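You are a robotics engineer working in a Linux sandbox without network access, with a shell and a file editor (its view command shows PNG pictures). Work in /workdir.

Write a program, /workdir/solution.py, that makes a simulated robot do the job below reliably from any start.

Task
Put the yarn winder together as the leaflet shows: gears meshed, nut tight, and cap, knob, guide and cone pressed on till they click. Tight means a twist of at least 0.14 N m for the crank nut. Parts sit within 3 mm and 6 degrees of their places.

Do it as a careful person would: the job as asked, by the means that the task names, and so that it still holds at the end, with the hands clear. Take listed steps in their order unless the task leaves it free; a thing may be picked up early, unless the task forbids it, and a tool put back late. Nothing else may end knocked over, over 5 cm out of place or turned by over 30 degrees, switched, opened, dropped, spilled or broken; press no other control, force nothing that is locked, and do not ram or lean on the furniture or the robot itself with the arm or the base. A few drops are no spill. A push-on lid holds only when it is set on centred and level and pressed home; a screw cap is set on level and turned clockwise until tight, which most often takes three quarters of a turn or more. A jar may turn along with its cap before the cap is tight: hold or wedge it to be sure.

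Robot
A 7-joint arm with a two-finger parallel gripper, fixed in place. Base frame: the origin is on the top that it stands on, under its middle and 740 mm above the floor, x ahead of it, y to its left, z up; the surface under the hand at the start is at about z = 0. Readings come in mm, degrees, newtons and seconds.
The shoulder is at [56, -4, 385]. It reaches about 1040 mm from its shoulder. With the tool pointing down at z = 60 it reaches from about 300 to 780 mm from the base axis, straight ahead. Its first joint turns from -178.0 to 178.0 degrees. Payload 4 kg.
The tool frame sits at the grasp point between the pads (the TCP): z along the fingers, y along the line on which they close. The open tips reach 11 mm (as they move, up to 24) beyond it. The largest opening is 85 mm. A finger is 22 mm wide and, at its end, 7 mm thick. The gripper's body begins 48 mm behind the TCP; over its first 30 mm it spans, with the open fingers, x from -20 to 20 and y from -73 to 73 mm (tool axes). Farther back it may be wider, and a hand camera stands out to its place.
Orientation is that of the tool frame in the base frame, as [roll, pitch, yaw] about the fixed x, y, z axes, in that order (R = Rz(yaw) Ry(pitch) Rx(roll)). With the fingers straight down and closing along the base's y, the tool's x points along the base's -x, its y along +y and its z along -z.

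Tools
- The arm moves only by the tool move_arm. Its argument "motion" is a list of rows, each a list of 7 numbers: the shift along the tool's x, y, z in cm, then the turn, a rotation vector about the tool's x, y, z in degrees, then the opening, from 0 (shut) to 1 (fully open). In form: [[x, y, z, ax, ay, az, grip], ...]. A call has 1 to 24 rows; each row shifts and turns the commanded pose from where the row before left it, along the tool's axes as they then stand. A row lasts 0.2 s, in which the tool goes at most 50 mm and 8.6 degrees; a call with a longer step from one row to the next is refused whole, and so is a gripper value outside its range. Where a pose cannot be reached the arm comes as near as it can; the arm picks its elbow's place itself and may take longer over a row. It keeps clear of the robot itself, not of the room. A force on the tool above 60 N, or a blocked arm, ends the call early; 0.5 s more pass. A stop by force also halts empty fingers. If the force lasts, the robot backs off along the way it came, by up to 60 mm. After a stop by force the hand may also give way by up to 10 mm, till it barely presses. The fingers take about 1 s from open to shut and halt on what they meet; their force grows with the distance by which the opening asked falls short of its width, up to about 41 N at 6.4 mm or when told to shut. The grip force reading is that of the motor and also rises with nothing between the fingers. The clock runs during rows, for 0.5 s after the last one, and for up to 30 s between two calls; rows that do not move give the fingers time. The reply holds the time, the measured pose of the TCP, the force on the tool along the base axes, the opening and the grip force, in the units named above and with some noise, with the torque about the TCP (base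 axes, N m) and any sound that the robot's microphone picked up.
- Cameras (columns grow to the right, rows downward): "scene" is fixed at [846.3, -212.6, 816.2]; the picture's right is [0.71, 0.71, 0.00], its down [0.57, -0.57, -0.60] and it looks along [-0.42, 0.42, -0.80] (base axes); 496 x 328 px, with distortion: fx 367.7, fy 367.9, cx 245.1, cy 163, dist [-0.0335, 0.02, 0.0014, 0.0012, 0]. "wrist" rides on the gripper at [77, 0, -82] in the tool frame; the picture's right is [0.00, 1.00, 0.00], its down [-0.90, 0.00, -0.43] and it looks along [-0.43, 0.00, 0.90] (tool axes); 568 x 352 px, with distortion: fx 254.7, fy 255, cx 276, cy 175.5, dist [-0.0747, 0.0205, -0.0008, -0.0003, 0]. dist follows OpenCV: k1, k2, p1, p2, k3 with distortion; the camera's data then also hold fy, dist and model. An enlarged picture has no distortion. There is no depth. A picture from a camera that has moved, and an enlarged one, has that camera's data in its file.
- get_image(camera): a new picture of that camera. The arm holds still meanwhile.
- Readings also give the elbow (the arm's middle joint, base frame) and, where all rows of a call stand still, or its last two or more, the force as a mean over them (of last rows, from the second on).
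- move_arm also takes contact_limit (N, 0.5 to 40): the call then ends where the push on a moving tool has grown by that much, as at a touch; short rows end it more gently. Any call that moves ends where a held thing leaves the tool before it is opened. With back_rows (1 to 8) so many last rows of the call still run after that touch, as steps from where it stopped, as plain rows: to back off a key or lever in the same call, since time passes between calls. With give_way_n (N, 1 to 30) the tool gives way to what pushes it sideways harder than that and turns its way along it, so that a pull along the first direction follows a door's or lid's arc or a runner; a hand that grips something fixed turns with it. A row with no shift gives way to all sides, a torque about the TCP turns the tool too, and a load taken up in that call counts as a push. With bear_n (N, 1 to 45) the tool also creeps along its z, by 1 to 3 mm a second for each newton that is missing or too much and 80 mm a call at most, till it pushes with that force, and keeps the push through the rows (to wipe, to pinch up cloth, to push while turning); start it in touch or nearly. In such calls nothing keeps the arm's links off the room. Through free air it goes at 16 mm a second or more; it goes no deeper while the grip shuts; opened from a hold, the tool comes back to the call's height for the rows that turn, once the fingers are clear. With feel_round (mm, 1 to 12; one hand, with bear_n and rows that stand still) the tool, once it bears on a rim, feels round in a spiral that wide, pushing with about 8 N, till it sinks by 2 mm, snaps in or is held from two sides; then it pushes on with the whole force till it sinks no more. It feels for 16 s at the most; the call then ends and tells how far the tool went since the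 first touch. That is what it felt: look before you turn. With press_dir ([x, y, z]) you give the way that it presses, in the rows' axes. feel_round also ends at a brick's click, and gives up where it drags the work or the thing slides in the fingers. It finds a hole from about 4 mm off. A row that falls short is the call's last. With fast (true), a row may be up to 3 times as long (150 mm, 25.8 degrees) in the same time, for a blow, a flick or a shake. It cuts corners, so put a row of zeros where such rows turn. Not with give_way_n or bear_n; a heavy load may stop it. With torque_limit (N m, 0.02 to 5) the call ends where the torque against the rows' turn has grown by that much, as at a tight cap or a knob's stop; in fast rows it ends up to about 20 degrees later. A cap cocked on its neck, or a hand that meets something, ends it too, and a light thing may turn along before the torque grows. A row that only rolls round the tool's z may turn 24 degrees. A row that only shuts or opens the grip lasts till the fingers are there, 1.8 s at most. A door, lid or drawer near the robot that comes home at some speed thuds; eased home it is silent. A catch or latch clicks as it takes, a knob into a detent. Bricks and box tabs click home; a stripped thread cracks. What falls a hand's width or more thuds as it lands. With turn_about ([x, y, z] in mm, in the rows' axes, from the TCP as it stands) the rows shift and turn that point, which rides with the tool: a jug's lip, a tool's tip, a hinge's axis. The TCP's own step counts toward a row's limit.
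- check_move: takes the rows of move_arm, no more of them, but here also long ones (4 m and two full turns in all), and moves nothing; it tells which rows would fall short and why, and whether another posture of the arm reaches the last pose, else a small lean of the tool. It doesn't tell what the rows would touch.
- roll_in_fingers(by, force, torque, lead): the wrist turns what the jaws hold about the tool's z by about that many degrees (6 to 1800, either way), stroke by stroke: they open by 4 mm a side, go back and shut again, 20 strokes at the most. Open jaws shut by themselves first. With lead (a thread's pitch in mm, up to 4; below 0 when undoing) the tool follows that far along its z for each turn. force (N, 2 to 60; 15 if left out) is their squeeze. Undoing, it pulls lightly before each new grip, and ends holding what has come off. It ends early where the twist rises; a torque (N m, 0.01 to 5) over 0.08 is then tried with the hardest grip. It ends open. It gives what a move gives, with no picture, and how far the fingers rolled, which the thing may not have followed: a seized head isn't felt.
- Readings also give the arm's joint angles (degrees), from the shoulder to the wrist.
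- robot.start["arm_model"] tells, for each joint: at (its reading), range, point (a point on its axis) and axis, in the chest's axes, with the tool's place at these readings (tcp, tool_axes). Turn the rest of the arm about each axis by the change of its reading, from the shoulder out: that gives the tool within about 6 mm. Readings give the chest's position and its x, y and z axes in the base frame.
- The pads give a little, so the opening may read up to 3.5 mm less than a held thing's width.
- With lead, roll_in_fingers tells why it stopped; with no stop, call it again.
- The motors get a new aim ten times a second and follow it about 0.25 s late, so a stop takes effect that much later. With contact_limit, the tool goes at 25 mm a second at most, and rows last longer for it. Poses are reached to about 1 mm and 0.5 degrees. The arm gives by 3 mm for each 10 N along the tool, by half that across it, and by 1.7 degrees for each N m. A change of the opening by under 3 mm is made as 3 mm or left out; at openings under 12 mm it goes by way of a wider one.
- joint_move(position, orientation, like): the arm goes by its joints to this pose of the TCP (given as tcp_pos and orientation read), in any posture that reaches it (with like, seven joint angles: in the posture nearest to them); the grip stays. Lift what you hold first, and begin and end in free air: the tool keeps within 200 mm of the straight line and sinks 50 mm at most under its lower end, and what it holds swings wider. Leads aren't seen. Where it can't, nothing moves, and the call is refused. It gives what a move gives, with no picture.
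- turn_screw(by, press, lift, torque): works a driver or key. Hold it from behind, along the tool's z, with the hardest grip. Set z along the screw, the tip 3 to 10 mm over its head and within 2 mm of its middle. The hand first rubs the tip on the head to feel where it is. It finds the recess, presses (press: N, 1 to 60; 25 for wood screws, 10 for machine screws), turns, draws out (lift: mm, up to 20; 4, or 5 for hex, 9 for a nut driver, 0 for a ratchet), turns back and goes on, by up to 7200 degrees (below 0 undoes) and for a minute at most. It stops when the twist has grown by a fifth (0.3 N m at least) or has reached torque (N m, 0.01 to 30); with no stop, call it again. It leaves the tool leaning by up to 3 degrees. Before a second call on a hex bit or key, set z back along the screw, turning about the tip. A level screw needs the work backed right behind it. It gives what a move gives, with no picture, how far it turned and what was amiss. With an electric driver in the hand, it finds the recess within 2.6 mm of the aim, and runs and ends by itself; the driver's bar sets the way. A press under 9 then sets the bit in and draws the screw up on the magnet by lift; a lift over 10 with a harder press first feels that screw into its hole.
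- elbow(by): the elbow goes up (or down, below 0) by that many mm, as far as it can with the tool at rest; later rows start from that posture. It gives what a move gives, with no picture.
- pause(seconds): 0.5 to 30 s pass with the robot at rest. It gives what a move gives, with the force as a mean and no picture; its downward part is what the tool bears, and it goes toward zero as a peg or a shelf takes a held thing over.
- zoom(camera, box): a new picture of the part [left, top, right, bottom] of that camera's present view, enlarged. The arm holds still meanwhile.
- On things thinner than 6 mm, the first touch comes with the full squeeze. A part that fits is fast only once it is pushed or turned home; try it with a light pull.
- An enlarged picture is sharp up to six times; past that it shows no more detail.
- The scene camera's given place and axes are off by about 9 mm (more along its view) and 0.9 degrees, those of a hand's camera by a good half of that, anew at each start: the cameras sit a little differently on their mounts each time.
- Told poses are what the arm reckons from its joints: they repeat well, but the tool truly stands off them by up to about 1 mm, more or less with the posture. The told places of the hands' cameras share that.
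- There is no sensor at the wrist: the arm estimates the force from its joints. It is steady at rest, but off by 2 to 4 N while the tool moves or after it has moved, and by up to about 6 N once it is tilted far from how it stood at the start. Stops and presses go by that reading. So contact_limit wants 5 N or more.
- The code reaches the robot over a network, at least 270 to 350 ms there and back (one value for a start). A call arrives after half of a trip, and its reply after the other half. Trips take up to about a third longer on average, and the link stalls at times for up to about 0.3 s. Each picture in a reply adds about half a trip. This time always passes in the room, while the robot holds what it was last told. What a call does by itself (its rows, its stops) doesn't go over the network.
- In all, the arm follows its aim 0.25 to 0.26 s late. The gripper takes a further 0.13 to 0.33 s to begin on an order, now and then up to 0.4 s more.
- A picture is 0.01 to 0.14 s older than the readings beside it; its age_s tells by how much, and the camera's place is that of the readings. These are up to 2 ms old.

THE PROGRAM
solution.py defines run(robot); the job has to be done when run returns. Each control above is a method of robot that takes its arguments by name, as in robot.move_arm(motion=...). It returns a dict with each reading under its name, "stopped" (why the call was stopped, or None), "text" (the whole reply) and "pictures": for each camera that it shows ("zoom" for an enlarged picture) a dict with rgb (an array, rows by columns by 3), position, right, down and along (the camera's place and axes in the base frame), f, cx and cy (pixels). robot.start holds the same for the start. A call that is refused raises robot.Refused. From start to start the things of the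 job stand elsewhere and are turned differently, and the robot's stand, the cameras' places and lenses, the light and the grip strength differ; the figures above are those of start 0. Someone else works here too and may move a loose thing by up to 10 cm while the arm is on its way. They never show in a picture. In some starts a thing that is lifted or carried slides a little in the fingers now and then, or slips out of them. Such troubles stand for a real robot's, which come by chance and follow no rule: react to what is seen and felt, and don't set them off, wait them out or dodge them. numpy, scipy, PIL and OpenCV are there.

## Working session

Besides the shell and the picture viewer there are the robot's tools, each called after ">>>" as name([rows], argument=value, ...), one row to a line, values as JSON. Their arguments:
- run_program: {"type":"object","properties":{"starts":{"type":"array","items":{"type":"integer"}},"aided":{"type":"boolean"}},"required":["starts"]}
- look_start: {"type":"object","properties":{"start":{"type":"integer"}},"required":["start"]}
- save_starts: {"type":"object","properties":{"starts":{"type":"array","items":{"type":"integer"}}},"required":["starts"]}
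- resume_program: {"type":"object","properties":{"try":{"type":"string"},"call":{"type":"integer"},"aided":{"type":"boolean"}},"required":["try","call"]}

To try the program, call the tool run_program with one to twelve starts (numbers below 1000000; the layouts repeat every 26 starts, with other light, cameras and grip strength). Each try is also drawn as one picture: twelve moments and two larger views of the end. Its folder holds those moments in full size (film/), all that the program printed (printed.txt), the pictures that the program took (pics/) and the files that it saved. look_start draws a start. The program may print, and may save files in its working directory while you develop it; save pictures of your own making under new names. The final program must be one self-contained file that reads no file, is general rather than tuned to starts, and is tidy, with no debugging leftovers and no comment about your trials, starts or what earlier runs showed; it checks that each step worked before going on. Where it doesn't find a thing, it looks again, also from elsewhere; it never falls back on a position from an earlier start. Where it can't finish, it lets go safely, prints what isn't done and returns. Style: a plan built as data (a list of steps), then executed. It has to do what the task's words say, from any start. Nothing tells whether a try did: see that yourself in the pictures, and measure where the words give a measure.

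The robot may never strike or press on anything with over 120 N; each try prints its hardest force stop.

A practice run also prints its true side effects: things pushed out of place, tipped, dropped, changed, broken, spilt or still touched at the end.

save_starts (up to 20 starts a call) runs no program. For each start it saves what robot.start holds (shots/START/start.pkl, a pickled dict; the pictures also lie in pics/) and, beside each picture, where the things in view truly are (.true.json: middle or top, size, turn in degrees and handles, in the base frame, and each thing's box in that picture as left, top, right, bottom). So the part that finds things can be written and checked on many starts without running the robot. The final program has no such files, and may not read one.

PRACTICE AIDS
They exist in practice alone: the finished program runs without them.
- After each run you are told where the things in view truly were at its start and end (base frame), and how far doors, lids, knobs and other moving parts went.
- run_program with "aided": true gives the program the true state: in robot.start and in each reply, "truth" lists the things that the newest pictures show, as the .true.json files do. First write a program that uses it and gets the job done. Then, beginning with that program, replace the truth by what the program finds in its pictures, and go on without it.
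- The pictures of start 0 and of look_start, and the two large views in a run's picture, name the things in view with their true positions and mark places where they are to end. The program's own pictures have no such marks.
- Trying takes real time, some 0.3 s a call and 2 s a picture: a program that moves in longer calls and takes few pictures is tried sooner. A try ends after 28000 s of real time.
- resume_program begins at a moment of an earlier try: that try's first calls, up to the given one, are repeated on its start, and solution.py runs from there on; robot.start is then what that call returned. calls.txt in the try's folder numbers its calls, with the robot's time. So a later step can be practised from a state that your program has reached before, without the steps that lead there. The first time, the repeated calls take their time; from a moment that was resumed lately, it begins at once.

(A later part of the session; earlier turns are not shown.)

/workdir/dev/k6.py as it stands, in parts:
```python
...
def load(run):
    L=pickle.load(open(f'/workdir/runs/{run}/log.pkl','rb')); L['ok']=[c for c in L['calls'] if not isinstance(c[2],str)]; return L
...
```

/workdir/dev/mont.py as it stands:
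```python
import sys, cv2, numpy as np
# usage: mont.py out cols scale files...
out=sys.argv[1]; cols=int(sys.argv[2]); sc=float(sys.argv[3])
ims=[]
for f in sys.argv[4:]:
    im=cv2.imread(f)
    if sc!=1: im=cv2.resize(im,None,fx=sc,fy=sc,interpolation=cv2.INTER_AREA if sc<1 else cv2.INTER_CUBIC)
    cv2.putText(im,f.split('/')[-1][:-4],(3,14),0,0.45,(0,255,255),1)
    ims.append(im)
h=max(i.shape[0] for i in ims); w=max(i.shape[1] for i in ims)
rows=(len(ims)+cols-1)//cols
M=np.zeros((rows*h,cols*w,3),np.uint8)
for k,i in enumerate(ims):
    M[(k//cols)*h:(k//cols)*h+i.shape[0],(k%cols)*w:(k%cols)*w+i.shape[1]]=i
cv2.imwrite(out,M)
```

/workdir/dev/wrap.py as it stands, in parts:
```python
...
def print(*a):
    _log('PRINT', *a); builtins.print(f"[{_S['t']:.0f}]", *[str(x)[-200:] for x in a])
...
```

```bash
cd /workdir && cat runs/063_start1112/printed.txt; grep -n -i "stop\|force" runs/063_start1112/calls.txt | head; awk '{printf "%s %s %s; ", $1,$2,$4}' runs/063_start1112/calls.txt | cut -c1-12000 | tr ';' '\n' | sed -n 225,345p | tr '\n' ';'; echo; ls runs/063_start1112/pics | grep png | tr '\n' ' '; ls runs/063_start1112/film
```

```text
put on the small gear: the small gear is not where it was seen
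press on the knob: the hand met something on its way
 225 593.9 move_arm; 226 596.1 move_arm; 227 599.2 joint_move; 228 601.0 move_arm; 229 601.3 zoom; 230 606.4 joint_move; 231 607.5 move_arm; 232 607.8 zoom; 233 609.4 zoom; 234 613.7 joint_move; 235 616.4 joint_move; 236 618.8 joint_move; 237 620.0 move_arm; 238 620.3 zoom; 239 622.5 joint_move; 240 625.0 joint_move; 241 627.4 joint_move; 242 628.6 move_arm; 243 628.9 zoom; 244 630.2 zoom; 245 630.8 zoom; 246 632.3 zoom; 247 637.1 joint_move; 248 641.8 joint_move; 249 643.0 move_arm; 250 643.3 zoom; 251 643.9 zoom; 252 645.4 zoom; 253 650.2 joint_move; 254 652.4 move_arm; 255 654.2 move_arm; 256 656.1 move_arm; 257 659.1 joint_move; 258 661.7 joint_move; 259 663.5 joint_move; 260 665.2 move_arm; 261 666.9 move_arm; 262 668.1 move_arm; 263 668.4 zoom; 264 668.9 zoom; 265 670.3 zoom; 266 675.3 joint_move; 267 679.2 joint_move; 268 680.4 move_arm; 269 680.7 zoom; 270 681.3 zoom; 271 684.3 joint_move; 272 686.8 joint_move; 273 688.0 move_arm; 274 688.3 zoom; 275 688.9 zoom; 276 693.9 joint_move; 277 695.9 move_arm; 278 696.2 zoom; 279 697.6 move_arm; 280 700.0 move_arm; 281 701.9 move_arm; 282 703.3 move_arm; 283 707.4 joint_move; 284 708.6 move_arm; 285 709.8 move_arm; 286 712.4 move_arm; 287 713.8 move_arm; 288 715.2 move_arm; 289 717.2 move_arm; 290 720.9 joint_move; 291 722.9 move_arm; 292 723.2 zoom; 293 724.0 zoom; 294 727.6 joint_move; 295 730.6 joint_move; 296 732.4 move_arm; 297 732.7 zoom; 298 734.1 move_arm; 299 736.5 move_arm; 300 738.1 move_arm; 301 739.5 move_arm; 302 741.9 joint_move; 303 747.0 joint_move; 304 752.0 joint_move; 305 753.2 move_arm; 306 754.4 move_arm; 307 757.2 move_arm; 308 758.8 move_arm; 309 760.4 move_arm; 310 762.0 move_arm; 311 763.5 move_arm; 312 765.1 move_arm; 313 767.0 move_arm; 314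 769.1 move_arm; 315 770.7 move_arm; 316 773.1 joint_move; 317 775.4 joint_move; 318 778.3 joint_move; 319 781.1 joint_move; 320 782.9 move_arm; 321 783.2 zoom; 322 783.8 zoom; 323 785.4 zoom; 324 789.3 joint_move; 325 792.3 joint_move; 326 795.4 joint_move; 327 797.0 joint_move; 328 798.6 move_arm; 329 799.0 zoom; 330 800.4 move_arm; 331 802.9 move_arm; 332 804.5 move_arm; 333 805.9 move_arm; 334 807.1 move_arm; 335 810.2 joint_move; 336 812.7 joint_move; 337 813.9 move_arm; 338 815.1 move_arm; 339 817.1 move_arm; 340 822.2 move_arm; 341 823.6 move_arm; 342 825.0 move_arm; 343 827.0 move_arm; 344 830.5 joint_move; 345 833.8 joint_move;
000_scene.png 000_wrist.png 004_zoom.png 006_zoom.png 009_zoom.png 016_zoom.png 017_zoom.png 018_zoom.png 019_zoom.png 024_zoom.png 026_zoom.png 027_zoom.png 028_zoom.png 032_zoom.png 033_zoom.png 034_zoom.png 035_zoom.png 036_zoom.png 038_zoom.png 039_zoom.png 040_zoom.png 041_zoom.png 042_zoom.png 043_zoom.png 047_zoom.png 048_zoom.png 049_zoom.png 050_zoom.png 051_zoom.png 052_zoom.png 057_zoom.png 058_zoom.png 060_zoom.png 061_zoom.png 062_zoom.png 066_zoom.png 067_zoom.png 071_zoom.png 072_zoom.png 076_zoom.png 099_zoom.png 100_zoom.png 104_zoom.png 108_zoom.png 109_zoom.png 110_zoom.png 113_zoom.png 114_zoom.png 118_zoom.png 134_zoom.png 137_zoom.png 138_zoom.png 142_zoom.png 156_zoom.png 160_zoom.png 161_zoom.png 164_zoom.png 181_zoom.png 182_zoom.png 185_zoom.png 200_zoom.png 205_zoom.png 206_zoom.png 211_zoom.png 225_zoom.png 230_zoom.png 242_zoom.png 245_zoom.png 246_zoom.png 249_zoom.png 266_zoom.png 270_zoom.png 271_zoom.png 276_zoom.png 281_zoom.png 282_zoom.png 283_zoom.png 284_zoom.png 289_zoom.png 290_zoom.png 291_zoom.png 311_zoom.png 312_zoom.png 313_zoom.png 318_zoom.png 319_zoom.png 323_zoom.png 324_zoom.png 327_zoom.png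 342_zoom.png 343_zoom.png 347_zoom.png 372_zoom.png 373_zoom.png 374_zoom.png 381_zoom.png 401_zoom.png 402_zoom.png 406_zoom.png 421_zoom.png 422_zoom.png 428_zoom.png 00_0s.png
01_39s.png
02_78s.png
03_106s.png
04_141s.png
05_180s.png
06_241s.png
07_301s.png
08_427s.png
09_606s.png
10_795s.png
11_935s.png
```

View /workdir/runs/063_start1112/film.png

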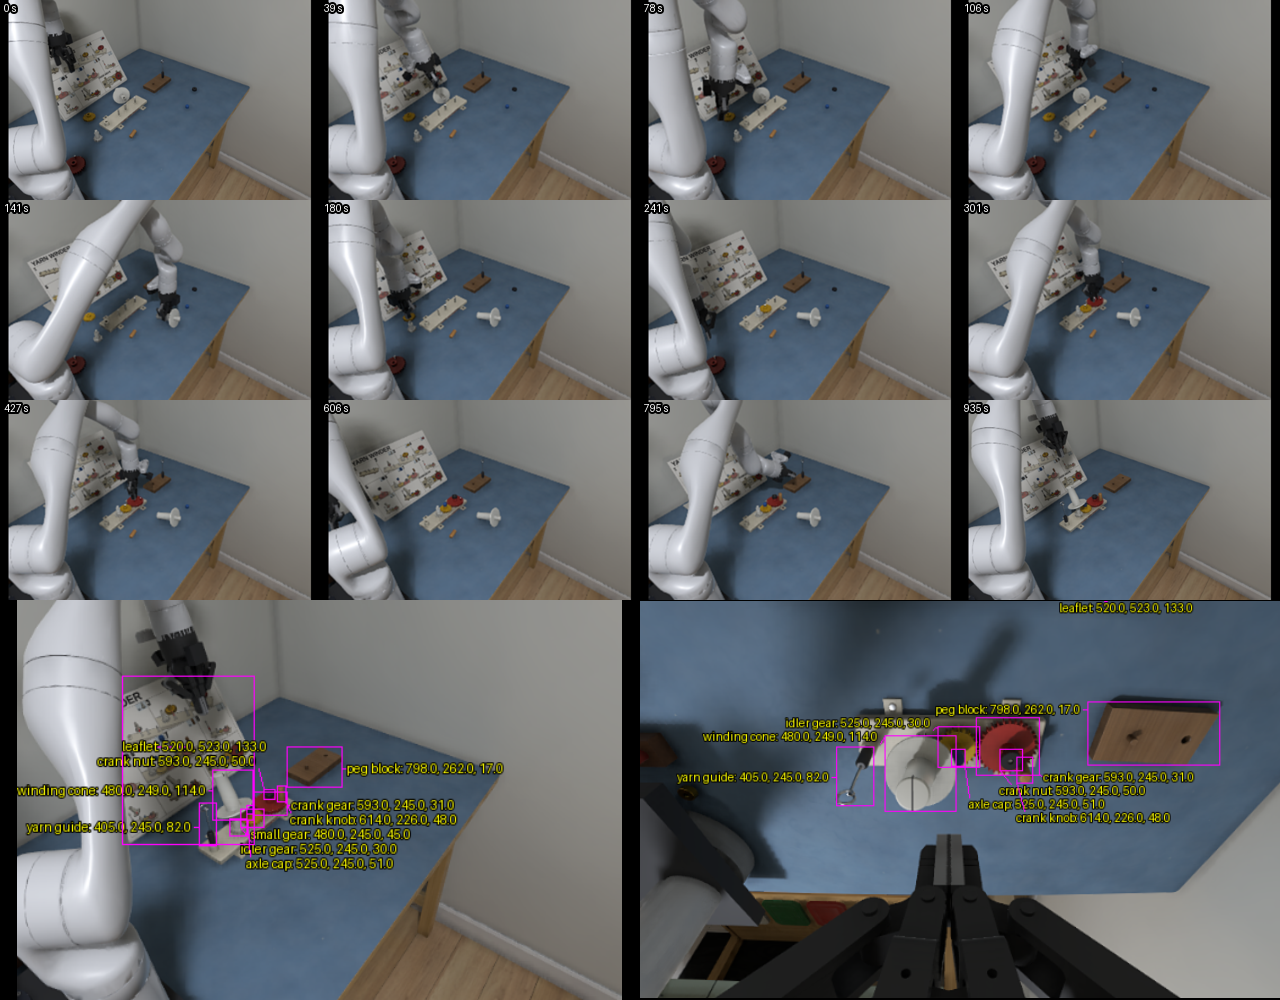

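```bash
cd /workdir && P=runs/063_start1112/pics; python3 - <<'EOF'
import json
for n in (249,266,270,271,276,281,282,283,284,289,290,291,311,312,313,318,319,323,324,327):
    j=json.load(open(f'/workdir/runs/063_start1112/pics/{n:03d}_zoom.json'))
    print(n, [round(v) for v in j['position']], [round(v,2) for v in j['along']], round(j['f']))
EOF
python3 dev/mont.py out/k.png 4 0.55 $P/266_zoom.png $P/270_zoom.png $P/271_zoom.png $P/276_zoom.png $P/281_zoom.png $P/282_zoom.png $P/283_zoom.png $P/284_zoom.png $P/289_zoom.png $P/290_zoom.png $P/291_zoom.png $P/311_zoom.png $P/312_zoom.png $P/313_zoom.png $P/318_zoom.png $P/319_zoom.png; cat dev/wrap.py
```

```text
249 [764, -42, 162] [-0.22, 0.38, -0.9] 1218
266 [535, 145, 230] [0.33, 0.56, -0.76] 602
270 [210, 345, 258] [-0.65, 0.0, -0.76] 1290
271 [210, 345, 258] [-0.65, 0.0, -0.76] 237
276 [692, 186, 231] [-0.56, 0.32, -0.76] 602
281 [77, 509, 258] [0.0, -0.65, -0.76] 1290
282 [77, 509, 257] [0.0, -0.65, -0.76] 237
283 [77, 509, 257] [0.0, -0.65, -0.76] 1191
284 [77, 509, 257] [0.0, -0.65, -0.76] 1130
289 [133, 208, 304] [-0.19, 0.61, -0.77] 237
290 [133, 208, 304] [-0.19, 0.61, -0.77] 1007
291 [133, 208, 304] [-0.19, 0.61, -0.77] 1021
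311 [-80, 422, 305] [0.61, -0.18, -0.77] 237
312 [-80, 422, 305] [0.61, -0.18, -0.77] 1393
313 [-80, 422, 305] [0.61, -0.18, -0.77] 1344
318 [394, 36, 268] [0.41, 0.72, -0.56] 237
319 [394, 36, 268] [0.41, 0.72, -0.56] 833
323 [550, 120, 208] [-0.65, 0.01, -0.76] 1039
324 [550, 120, 208] [-0.65, 0.01, -0.76] 237
327 [461, 21, 146] [-0.14, 0.57, -0.81] 812


# ---- dev wrapper: logging only
import pickle, time, traceback
np.set_printoptions(suppress=True, linewidth=200, precision=1)
_S = dict(t=0.0, n=0, truth={}, calls=[], fits=[], cpu=time.process_time())
_KNOWN = ('time_s', 'tcp_pos', 'orientation', 'force:', 'torque', 'finger_gap', 'grip_force', 'joint angles', 'elbow', 'joints allow', 'chest', 'mean')
import builtins
_LINES = []
def _log(*a):
    _LINES.append(' '.join([f"[{_S['t']:6.1f} #{_S['n']}]", *map(str, a)]))
def print(*a):
    _log('PRINT', *a); builtins.print(f"[{_S['t']:.0f}]", *[str(x)[-200:] for x in a])
def _wrap(cls, name, before=None, after=None):
    old = getattr(cls, name)
    def new(self, *a, **k):
        if before: before(self, *a, **k)
        r = old(self, *a, **k)
        if after: after(self, r, *a, **k)
        return r
    setattr(cls, name, new)
def _call(self, r, control, **k):
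    _S['n'] += 1
    _S['t'] = r.get('time_s', _S['t'])
    for t in r.get('truth', None) or []: _S['truth'][t['name']] = t
    _S['calls'].append((control, k, {a: b for a, b in r.items()}))
    if control != 'zoom':
        extra = [l[:110] for l in r['text'].split('\n') if not l.startswith(_KNOWN)]
        opts = {a: b for a, b in k.items() if a not in ('motion', 'position', 'orientation', 'like', 'press_dir')}
        _log('   ', control[:5], len(k.get('motion', [])), opts or '', self.pose[:3, 3], f'tilt {angle_between(self.pose[:3, 2], -UP):.0f}', 'F', self.force, 'g', self.gap,
             self.joints.round().astype(int) if control[0] == 'j' else '', extra or '')
_wrap(Arm, 'call', after=_call)
_old_call = Arm.call
def _call2(self, control, **k):
    try: return _old_call(self, control, **k)
    except Setback as e:
        _S['calls'].append((control, k, str(e))); _log('REFUSED', e); raise
Arm.call = _call2
def _desc(thing, find):
    if find.pose is None: return 'none'
    m = carry(find.pose, thing.shape.middle); t = _S['truth'].get(thing.name)
    return f"s={find.score:.2f} sup={find.support:.0f} at {m} tilt {angle_between(find.pose[:3, 2], UP):.1f} " + (f"err {m - t['centre']} ttilt {t['tilt']}" if t else '')
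def _rec(self, r, view, thing, point):
    _log('recognise', thing.name, np.array(point), _desc(thing, r)); _S['fits'].append((view.n, thing.name, r.pose, r.score, view.camera.error))
_wrap(World, 'recognise', after=_rec)
def _mea(self, r, thing, pose, slack):
    d = carry(r.pose, thing.shape.middle) - carry(pose, thing.shape.middle)
    _log('measure', thing.name, _desc(thing, r), 'moved', d.round(2).tolist(), turn_of(r.pose[:3, :3] @ pose[:3, :3].T))
    _S['fits'].append((_S['n'], thing.name, r.pose, r.score, self.camera.error))
_wrap(World, 'measure', after=_mea)
_wrap(World, 'is_credible', after=lambda s, r, v, t, p: r or _log('NOT CREDIBLE', t.name))
_wrap(Camera, 'take', after=lambda s, v, c: setattr(v, 'n', _S['n']))
_wrap(Camera, 'calibrate', after=lambda s, r, m, k: _log('calib', s.error[:3, 3], turn_of(s.error[:3, :3]).round(2).tolist(), 'base', r[0][:3, 3], round(heading(r[0][:3, 0]), 2), round(r[1], 2)))
_wrap(Hand, 'take', before=lambda s, p: _log('TAKE', p.part.name, f'cost {p.cost:.0f} width {p.width} tilts {angle_between((s.world.poses[p.part] @ p.hold)[:3, 2], -UP):.0f} {angle_between((p.target @ p.hold)[:3, 2], -UP):.0f} to', p.target[:3, 3], 'hold', p.hold[:3, 3]))
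_wrap(Hand, 'inspect', before=lambda s, t: _log('inspect', t.name))
_wrap(Hand, 'look_anew', before=lambda s, t, p, d: _log('look for', t.name, p, d))
_wrap(Hand, 'let_go', before=lambda s, i: _log('let go at', s.load_pose[:3, 3], 'in base', carry(inverse(s.world.poses[BASE]), s.load_pose[:3, 3])))
_wrap(Job, 'height_seen', after=lambda s, r, seat: _log('SEEN', seat.part.name, round(r, 1), _S['truth'].get(seat.part.name, {}).get('centre')))
_wrap(Job, 'thread', after=lambda s, r, seat, t: _log('threaded', round(s.height(seat), 1), 'off', (s.hand.load_pose - t)[:2, 3]))
_wrap(Job, 'attempt', before=lambda s, st: _log('=====', st.title, f"cpu {time.process_time() - _S['cpu']:.0f}"))
_BY = {t.name: t for t in (*LOOSE, BASE, LEAFLET)}
_S['ckpt'] = []
def _ckpt(job, step):
    w = job.world; nm = lambda c: [t.name for t in c]
    _S['ckpt'].append(dict(title=step.title, call=_S['n'], poses={t.name: p.copy() for t, p in w.poses.items()}, unknown=w.unknown.astype(np.float16), doubted=nm(w.doubted), fallen=nm(w.fallen), fixed=nm(w.fixed),
        last={t.name: p for t, p in w.last_known.items()}, error=job.camera.error, grey=job.camera.grey, opening=job.arm.opening, aim=job.arm.aim,
        cam={k: getattr(job.camera, k) for k in ('place', 'lens', 'distortion', 'size')}, readings={k: v for k, v in _S.get('last', {}).items() if k != 'pictures'}))
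_wrap(Job, 'attempt', before=_ckpt)
_LIMIT, _STEP_LIMIT = 1400, 330
def _guard(self, control, **k):
    if _S['t'] - _S.setdefault('t_step', 0) > _STEP_LIMIT or _S['t'] > _LIMIT: raise RuntimeError('dev time limit')
_wrap(Arm, 'call', before=_guard)
_wrap(Job, 'attempt', before=lambda s, st: _S.update(t_step=_S['t'] or _S['start'].get('time_s', 0)))
def _keep(self, r): _S['last'] = r
_wrap(Arm, 'note', before=_keep)
def _restore(robot, C):
    global PLAN
    def cam_init(self, arm):
        self.arm = arm; self.error = C['error']; self.grey = C['grey']; self.__dict__.update(C['cam'])
    Camera.__init__ = cam_init
    old_arm = Arm.__init__
    def arm_init(self, robot):
        self.robot = robot; self.clicks = 0; self.note(C['readings']); self.opening = C['opening']; self.aim = C.get('aim', self.pose)
    Arm.__init__ = arm_init
    def job_init(job, r, robot):
        w = job.world; w.poses = {_BY[n]: p for n, p in C['poses'].items()}; w.unknown = C['unknown'].astype(np.float32)
        for k in ('doubted', 'fallen', 'fixed'): setattr(w, k, {_BY[n] for n in C[k]})
        w.last_known = {_BY[n]: p for n, p in C['last'].items()}
    _wrap(Job, '__init__', after=job_init)
    PLAN = PLAN[[s.title for s in PLAN].index(C['title']):]
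    _S['n'] = C['call']
_RESUME = None
_STOP = None
_run = run
def run(robot):
    _S['start'] = dict(robot.start)
    global PLAN
    if _RESUME:
        import base64, zlib
        _restore(robot, pickle.loads(zlib.decompress(base64.b64decode(_RESUME))))
    if _STOP: PLAN = PLAN[:[_STOP in s.title for s in PLAN].index(True) + 1]
    try: _run(robot)
    except Exception: print(traceback.format_exc())
    _log('END', f"cpu {time.process_time() - _S['cpu']:.0f}")
    builtins.print('END', round(_S['t']))
    open('log.txt', 'w').write('\n'.join(_LINES) + '\n')
    pickle.dump(_S, open('log.pkl', 'wb'))
```

View /workdir/out/k.png

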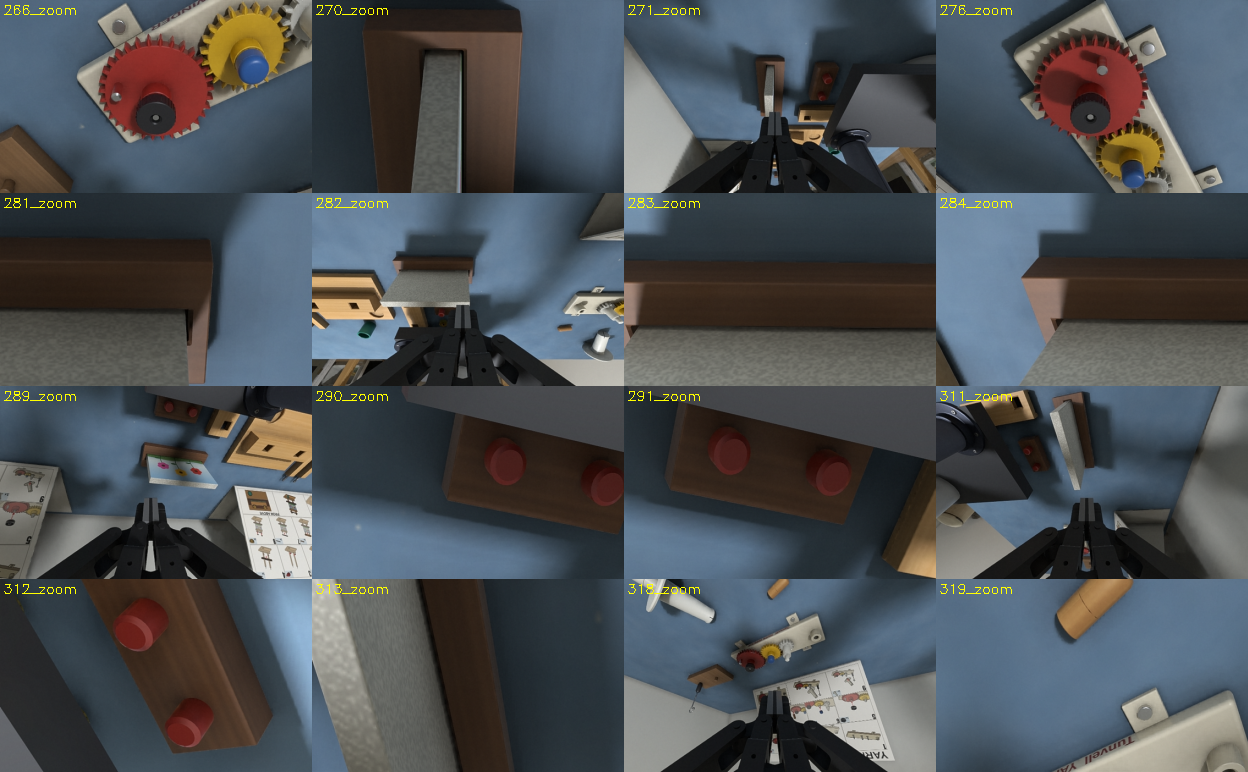

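```bash
cd /workdir && cat > solution.py <<'EOF'
def run(robot):
    print(robot.start['text'])
    robot.get_image(camera='scene')
    robot.get_image(camera='wrist')
EOF
sed -n 228,238p runs/063_start1112/calls.txt
```

```text
228 601.0 s move_arm
229 601.3 s zoom
230 606.4 s joint_move
231 607.5 s move_arm
232 607.8 s zoom
233 609.4 s zoom
234 613.7 s joint_move
235 616.4 s joint_move
236 618.8 s joint_move
237 620.0 s move_arm
238 620.3 s zoom
```

>>> resume_program(try="063_start1112", call=234)

```text
start 1112: the program ran to its end; ended at 615 s after 2 calls; force stops 1, the hardest at 68 N; side effects: none; picture: runs/064_start1112/film.png
truly, at the start (base frame, mm): small gear middle [333.0, 225.0, 27.0], turned -32.0 degrees; idler gear middle [395.0, 358.0, 12.0], turned -113.0 degrees; crank gear middle [189.0, 195.0, 13.0], turned 43.0 degrees; crank nut middle [868.0, 66.0, 8.0], turned -40.0 degrees; axle cap middle [727.0, 26.0, 8.0], turned -171.0 degrees; crank knob middle [436.0, 121.0, 9.0], turned -167.0 degrees; yarn guide middle [847.0, 261.0, 69.0], turned -1.0 degrees; winding cone middle [582.0, 343.0, 38.0], turned 165.0 degrees; leaflet middle [520.0, 523.0, 133.0], turned 0.0 degrees; flower painting middle [15.0, 355.0, 60.0], turned 0.0 degrees
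truly, at the end (base frame, mm): small gear middle [480.0, 245.0, 45.0], turned -40.0 degrees; idler gear middle [525.0, 245.0, 30.0], turned -110.0 degrees; crank gear middle [593.0, 245.0, 31.0], turned -45.0 degrees; crank nut middle [593.0, 245.0, 50.0], turned -41.0 degrees; axle cap middle [525.0, 245.0, 51.0], turned -167.0 degrees; crank knob middle [436.0, 121.0, 9.0], turned -167.0 degrees; yarn guide middle [847.0, 261.0, 69.0], turned -1.0 degrees; winding cone middle [590.0, 43.0, 38.0], turned -157.0 degrees; flower painting middle [15.0, 354.0, 60.0], turned 0.0 degrees; slotted block middle [15.0, 355.0, 10.0], turned 0.0 degrees; ledge peg middle [69.0, 235.0, 25.0], turned 0.0 degrees; ledge peg middle [21.0, 235.0, 25.0], turned 0.0 degrees; peg stand middle [45.0, 235.0, 13.0], turned 0.0 degrees; brass nut middle [75.0, 150.0, 8.0], turned 180.0 degrees; canvas clamp middle [-66.0, 200.0, 11.0], turned 90.0 degrees; brass nut middle [15.0, 150.0, 8.0], turned 180.0 degrees
time_s: 613.7
tcp_pos: [100.6, 378.9, 132.6]
orientation: [-177.4, 20.0, 0.8]
force: [-1.0, -0.7, -0.4]
torque: [0.01, -0.01, -0.03]
finger_gap: 10.1
grip_force: 0.9
joint angles: [68.4, 39.3, 0.5, 116.7, -36.0, 35.0, -35.9]
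elbow: [162.9, 246.0, 709.9]
chest position: [0.0, -0.1, 384.7]
chest axes: [[1.0, 0.0, 0.0], [0.0, 1.0, 0.0], [0.0, 0.0, 1.0]]
stops so far: 1, the hardest at 68 N
stopped: the force on the tool passed its limit at 68 N (the readings are from after the stop); the commanded pose is now the measured one
```

```bash
cd /workdir && cp /tmp/final_v6.py solution.py; ls runs/064_start1112/pics; python3 dev/mont.py out/k2.png 2 1.2 $(ls runs/064_start1112/pics/*.png | tail -2); cat src/50_plan.py
```

```text
274_scene.json
274_scene.png
275_wrist.json
275_wrist.png


# ------------------------------------------------------------------------------------- planning

STANDOFF = 55.0
PLAY = 9.0
SLANTS = (0, 18, 36, 45, 54, 63, 72, 90, 108, 126, 144, 162)
BERTHS = ((16, 14), (8, 6), (2, 1))
SIGHT = turn(0, -15, 0) @ UP
LOOK_AXES = np.array([pointing(yaw, tilt) @ turn(0, 0, roll) @ DOWN for tilt in (0, 15, 30, 45, 60)
                      for yaw in range(0, 360, 30 if tilt else 360) for roll in range(0, 360, 20)])


@functools.cache
def hand_clouds(gap):
    """Points on the fingertips, and points on the rest of the hand, in the tool's frame."""
    solids = fingers(gap) + WRIST
    clouds = [np.vstack([solid.surface(step) for solid in some]) for some, step in ((solids[:4], 4), (solids[4:], 10))]
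    return [cloud[np.min([solid.distance(cloud) for solid in solids], 0) > -1] for cloud in clouds]


@dataclass
class Holds:
    """Ways to hold a part at one width: the tool's poses in the part's frame, and their costs."""
    width: float
    poses: np.ndarray
    costs: np.ndarray


@functools.cache
def side_holds(part, slants, step=15):
    """The holds across the part's round stretch, `step` degrees apart, with the hand slanting within these bounds."""
    grip, found = part.grip, []
    tip = fingertip(grip.width)
    axis = np.outer(np.arange(grip.low, grip.high, 0.5), UP)
    for slant, depth, rise in itertools.product(SLANTS, (-3, 0, 2, 4, 8, 13), (0, 4, 10, 26, 46)):
        axes = turn(0, slant, 0) @ DOWN
        height = grip.low + rise - depth * axes[2, 2] + 11 * abs(axes[2, 0])
        pose = frame(UP * height, axes) @ frame(UP * (depth - tip))
        across, _, along = carry(inverse(pose), axis).T
        held = (np.abs(across) < 10) & (along < tip - 1) & (along > tip - 36)
        if held.sum() >= 12 and slants[0] <= slant <= slants[1] and (slant or not depth):
            cost = 0.3 * rise + max(0, 20 - held.sum() / 2) + 3 * max(0, 0.25 * grip.width - (tip - along[held]).mean())
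            for flip, price in ((180, 0), (0, 25)) if slant else ((0, 0),):
                found += [(spun(grip.axis, angle) @ spun(pose, flip), cost + price) for angle in range(0, 360, step)]
    return Holds(grip.width, np.reshape([pose for pose, _ in found], (-1, 4, 4)), np.array([cost for _, cost in found]))


@functools.cache
def end_holds(part):
    """The holds with a pad on each end of the part."""
    span = part.grip.ends
    depth = 5 - fingertip(span)
    found = [(frame(UP * span / 2, turn(0, 0, angle) @ turn(side, 0, 0)) @ frame((aside, 0, depth)), abs(aside))
             for angle in range(0, 360, 10) for side in (-90, 90) for aside in (-7, -4, 0, 4, 7)]
    return Holds(span, *map(np.array, zip(*found)))


EYE_HOLDS = Holds(21, np.array([frame((0, 4, 113 + fingertip(21)), turn(0, 0, angle) @ DOWN) for angle in (-90, 90)]),
                  np.zeros(2))


def strain(poses, joint_count=7):
    """How awkward it is for so many of the arm's joints to work at each pose; infinite where they cannot."""
    tilts = np.degrees(np.arccos(np.clip(-poses[:, 2, 2], -1, 1)))
    costs = np.where(tilts < 80, (tilts / 16) ** 2 + 30 * np.abs(poses[:, 2, 1]), np.inf)
    if (tilts < 80).any():
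        poses = poses[tilts < 80]
        stages = poses, poses @ frame(-UP * STANDOFF), frame(UP * 60) @ poses
        spare = np.min([leeway(joints_for(stage)[:, :joint_count]) for stage in stages], 0)
        costs[tilts < 80] += np.where(spare < 0, np.inf, np.maximum(15 - spare, 0))
    return costs


def effort(poses, joints):
    """The cost of the time that the arm takes from these joint angles to each pose."""
    return 0.05 * np.abs(joints_for(poses) - joints).max(1)


def crowding(poses, opening, room):
    """How close the open hand comes to other things at each pose; infinite where it may touch."""
    tips, body = hand_clouds(opening)
    costs = np.maximum(room.cramp(poses), room.cramp(poses @ frame(-UP * STANDOFF)), dtype=float)
    for snag in room.snags:
        is_near = np.linalg.norm((poses - snag)[:, :3, 3], axis=1) < 80
        costs += 20 * is_near * (np.linalg.norm((poses - snag)[:, :3, :3], axis=(1, 2)) < 0.6)
    for cloud, back, aside, above, price in ((tips, 0, 2, 1.3, np.inf), (body, 0, 8, 5, np.inf),
                                             (body, STANDOFF, 8, 5, np.inf), (tips, 0, 4, 1.3, 25),
                                             (tips, 0, 8, 1.3, 8), (body, 0, 16, 12, 10)):
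        left = np.isfinite(costs)
        costs[left] += np.where(room.clears(poses[left] @ frame(-UP * back), cloud, aside, above), 0, price)
    return costs


def fouling(part, holds, opening):
    """Infinite for each hold in which the open hand would meet the part itself."""
    costs = np.zeros(len(holds))
    for cloud, margin in zip(hand_clouds(opening), (1.2, 6)):
        points = carry_each(holds, cloud[cloud[:, 2] > -170])
        for solid in part.shape.solids:
            costs[solid.distance(points).min(1) < margin] = np.inf
    return costs


def cheapest(costs, further, count=1):
    """The `count` least of the finite sums of `costs` and `further(indices)`, as indices and sums.

    `further` is slow and never below zero, so it is reckoned only as far as it can matter.
    """
    order = np.argsort(costs)[:np.isfinite(costs).sum()]
    sums = np.full(len(costs), np.inf)
    for start in range(0, len(order), 100):
        batch = order[start:start + 100]
        if (sums <= costs[batch[0]]).sum() >= count:
            break
        sums[batch] = costs[batch] + further(batch)
    best = np.argsort(sums)[:min(count, np.isfinite(sums).sum())]
    return best, sums[best]


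@dataclass
class Transfer:
    """A hold on a part, at some width, and the poses to take the part from and to."""
    part: Thing
    width: float
    hold: np.ndarray
    source: np.ndarray
    target: np.ndarray
    cost: float


def picks(part, pose, holds, room, joints, count):
    """The best of the holds for taking the part where it is."""
    poses, opening = pose @ holds.poses, holds.width + PLAY

    def further(some):
        costs = crowding(poses[some], opening, room)
        costs[np.isfinite(costs)] += fouling(part, holds.poses[some[np.isfinite(costs)]], opening)
        return costs

    best, costs = cheapest(holds.costs + strain(poses) + effort(poses, joints), further, count)
    return Holds(holds.width, holds.poses[best], costs)


def transfer(part, pose, holds, targets, wishes, room):
    """The best pair of a hold and a target for the part at `pose`, or None."""
    if not len(holds.poses):
        return None
    poses = (targets @ holds.poses[:, None]).reshape(-1, 4, 4)
    starts = np.repeat(joints_for(pose @ holds.poses), len(targets), 0)

    def further(some):
        return effort(poses[some], starts[some]) + crowding(poses[some], holds.width + PLAY, room)

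    best, costs = cheapest((holds.costs[:, None] + wishes).ravel() + strain(poses), further)
    if not len(best):
        return None
    hold, target = divmod(best[0], len(targets))
    return Transfer(part, holds.width, holds.poses[hold], pose, targets[target], costs[0])


def swivel(part, pose, angle, holds, room):
    """The transfer that turns the part where it stands by as much of the angle as the hand can sweep."""
    if not len(holds.poses):
        raise Setback(f'there is no way to turn the {part.name}')
    shares = np.linspace(0, 1, 11)
    targets = np.array([spun(pose, np.clip(angle, -175, 175) * share) for share in shares])
    poses = (targets @ holds.poses[:, None]).reshape(-1, 4, 4)
    costs = strain(poses)
    costs[np.isfinite(costs)] += crowding(poses[np.isfinite(costs)], holds.width + PLAY, room)
    costs, joints = costs.reshape(-1, len(shares)), joints_for(poses).reshape(-1, len(shares), 7)
    costs[:, 1:][np.abs(np.diff(joints, axis=1)).max(2) > 45] = np.inf
    costs = holds.costs[:, None] + np.maximum.accumulate(costs, 1) + 200 * (1 - shares)
    hold, target = divmod(costs.argmin(), len(shares))
    return Transfer(part, holds.width, holds.poses[hold], pose, targets[target], costs.min())


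def parking(part, near, room):
    """Poses in which the part can be left on free table and taken up again easily, and their costs."""
    spots = grid(16, SHOULDER[:2] - (300, 700), (1000, 1400)).reshape(-1, 3)
    spare, headroom = room.space(spots) - part.shape.radius, room.space(spots, 200)
    reach = np.linalg.norm(spots - SHOULDER * (1, 1, 0), axis=1)
    costs = (0.03 * np.linalg.norm(spots - near, axis=1) + 0.4 * np.maximum(80 - spare, 0)
             + 0.12 * np.maximum(290 - headroom, 0) + 0.3 * np.maximum(np.abs(reach - 490) - 80, 0))
    costs[spare < 25] = np.inf
    targets, wishes = [], []
    for _ in range(4):
        spot, cost = spots[costs.argmin()], costs.min()
        costs[np.linalg.norm(spots - spot, axis=1) < 150] = np.inf
        for tilt in part.grip.tilts:
            for away, roll in itertools.product(range(-150, 181, 30) if tilt else (0,), range(0, 360, 15)):
                axes = pointing(heading(SHOULDER - spot) + away, tilt) @ turn(0, 0, roll) @ part.grip.axis[:3, :3].T
                targets.append(shifted(part.laid(axes), spot))
                wishes.append(cost + 0.8 * angle_between(axes[:, 2], UP) + (0.3 * abs(abs(away) - 75) if tilt else 0))
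    return np.array(targets), np.array(wishes)


def layings(part, pose, room, joints):
    """Transfers that lay the part elsewhere on the table: the best first, and each unlike those before."""
    targets, wishes = parking(part, carry(pose, part.shape.middle), room)
    kinds = [side_holds(part, (0, 72)), side_holds(part, (73, 180))] + ([end_holds(part)] if part.grip.ends else [])
    choices = [picks(part, pose, holds, room, joints, 60) for holds in kinds]
    last = pose
    while True:
        is_near = np.linalg.norm((targets - last)[:, :3, 3], axis=1) < 50
        wishes[is_near & (targets[:, :3, 2] @ last[:3, 2] > 0.8)] = np.inf
        plans = [plan for holds in choices if (plan := transfer(part, pose, holds, targets, wishes, room))]
        if not plans:
            return
        plan = min(plans, key=lambda plan: plan.cost)
        last = plan.target
        yield plan


def drawing_out(part, pose, distance, room, room_below):
    """The transfer that slides the part so far away from the stand's deck, or None; `room_below` leaves the deck out.

    As a last resort the hand rolls past the last joint's limit, for which the arm makes up with its elbow.
    """
    holds, middle = side_holds(part, (0, 180), 4), carry(pose, part.shape.middle)
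    shift = distance * max(circle(16), key=lambda way: DECK.distance(middle + 80 * way))
    starts, ends, opening = pose @ holds.poses, shifted(pose, shift) @ holds.poses, holds.width + PLAY
    cloud = np.vstack(hand_clouds(opening))

    def further(some):
        gaps = DECK.distance(carry_each(starts[some], cloud)).min(1)
        fits = (gaps > 3) & room.clears(starts[some] @ frame(-UP * STANDOFF), cloud, 4, 2)
        return (np.where(fits, 5 * np.maximum(12 - gaps, 0), np.inf) + fouling(part, holds.poses[some], opening)
                + crowding(starts[some], opening, room_below) + crowding(ends[some], opening, room_below))

    strains = sum(np.minimum(strain(poses), strain(poses, 6) + 100) for poses in (starts, ends))
    best, costs = cheapest(holds.costs + strains, further)
    if not len(best) or room_below.space(middle + shift) < part.shape.radius:
        return None
    return Transfer(part, holds.width, holds.poses[best[0]], pose, shifted(pose, shift), costs[0])


def viewpoint(point, distance, wish, camera, joints, room, blockers):
    """The best pose from which to look at the point; `wish` prices the ways back to the camera and the joints."""
    axes = np.tile(LOOK_AXES, (3, 1, 1))
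    stretch = np.repeat([1.0, 1.25, 1.6], len(LOOK_AXES))
    eyes = point - axes @ SIGHT * distance * stretch[:, None]
    poses = np.tile(frame(), (len(axes), 1, 1))
    poses[:, :3, :3], poses[:, :3, 3] = axes, eyes - axes @ camera.place[:3, 3]
    costs = strain(poses) + effort(poses, joints) + 40 * (stretch - 1) + wish(-axes @ SIGHT, joints_for(poses))
    cloud = np.vstack(hand_clouds(45))

    def further(some):
        hidden = np.any([solid.hides(eyes[some], point + UP * 4) for solid in blockers], 0)
        return 60 * hidden + room.cramp(poses[some]) + np.where(room.clears(poses[some], cloud, 24, 24), 0, np.inf)

    best, _ = cheapest(costs, further)
    if not len(best):
        raise Setback('there is no place to look from')
    return poses[best[0]]


def sweep(start, end, step=1.5):
    """Joint angles from `start` to `end`, at most `step` apart."""
    return np.linspace(start, end, 2 + int(np.abs(end - start).max() / step))


def way_out(pose, cloud, room):
    """The lowest pose straight above this one at which the hand is clear, and the berth that it has there."""
    poses = np.array([shifted(pose, UP * rise) for rise in range(0, 105, 5)])
    spare = leeway(joints_for(poses))
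    poses = poses[spare > min(spare[0], 0) - 3]
    for aside, above in BERTHS:
        clear = room.clears(poses, cloud, aside + 6, above + 3)
        if clear.any():
            return poses[clear.argmax()], (aside, above)
    return poses[-1], (0, -TALL)


def stepping_stones(joints, cloud, room):
    """Clear postures about this one, with the wrist bent its way: higher up, farther in or out, and more upright."""
    pose = poses_at(joints)[0]
    out = unit((pose[:3, 3] - SHOULDER) * (1, 1, 0))
    righting = unit(np.cross(pose[:3, 2], -UP)) * angle_between(pose[:3, 2], -UP)
    poses = np.array([frame(pose[:3, 3] + UP * rise + out * reach, turn(*righting * share) @ pose[:3, :3])
                      for rise in (20, 45, 80, 130, 200, 280) for reach in (-300, -150, -60, 0, 60, 150)
                      for share in ((0, 0.5, 1) if length(righting) > 8 else (1,))])
    stones = joints_for(poses[(poses[:, :3, 3] - SHOULDER) @ out > 200])
    flipped = np.abs(stones[:, 4] - joints[4]) > 120
    stones[flipped, 4:] = stones[flipped, 4:] * (1, -1, 1) + np.sign(joints[4]) * np.array([180, 0, 180])
    stones[:, 6] = np.clip(joints[6] + wrapped(stones[:, 6] - joints[6]), *JOINT_RANGES[6] * 0.98)
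    return stones[(leeway(stones) > 0) & room.clears(poses_at(stones), cloud, *BERTHS[0])]


def route(ends, berths, trail, cloud, room):
    """The postures to pass on a low, quick and clear way between two; near each end its own berth will do.

    The way may also lead back through the postures of the `trail`.
    """
    nodes = np.vstack([ends, *trail, *(stepping_stones(end, cloud, room) for end in ends)])
    places = poses_at(nodes)[:, :3, 3]
    costs = 25 + np.abs(nodes[:, None] - nodes).max(-1) + 0.25 * np.abs(places[:, None, 2] - places[:, 2])
    costs += room.cramp(poses_at(nodes))

    def are_clear(poses):
        clear = room.clears(poses, cloud, *BERTHS[0])
        for place, berth in zip(places, berths):
            near = ~clear & (np.linalg.norm(poses[:, :3, 3] - place, axis=1) < 70)
            clear[near] = room.clears(poses[near], cloud, *berth)
        return clear.all() and poses[:, 2, 2].max() < -0.1

    @functools.cache
    def is_clear(a, b):
        poses = poses_at(sweep(nodes[a], nodes[b]))
        return are_clear(poses[::8]) and are_clear(poses)

    for _ in range(1500):
        onward = csgraph.dijkstra(costs, indices=1, return_predecessors=True)[1]
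        if onward[0] < 0:
            break
        path = [0]
        while path[-1] != 1:
            path.append(onward[path[-1]])
        blocked = [leg for leg in zip(path, path[1:]) if not is_clear(*leg)]
        if not blocked:
            return nodes[path[1:]]
        for a, b in blocked:
            costs[[a, b]] += 2
            costs[a, b] = costs[b, a] = np.inf
    raise Setback('there is no clear way for the hand')
```

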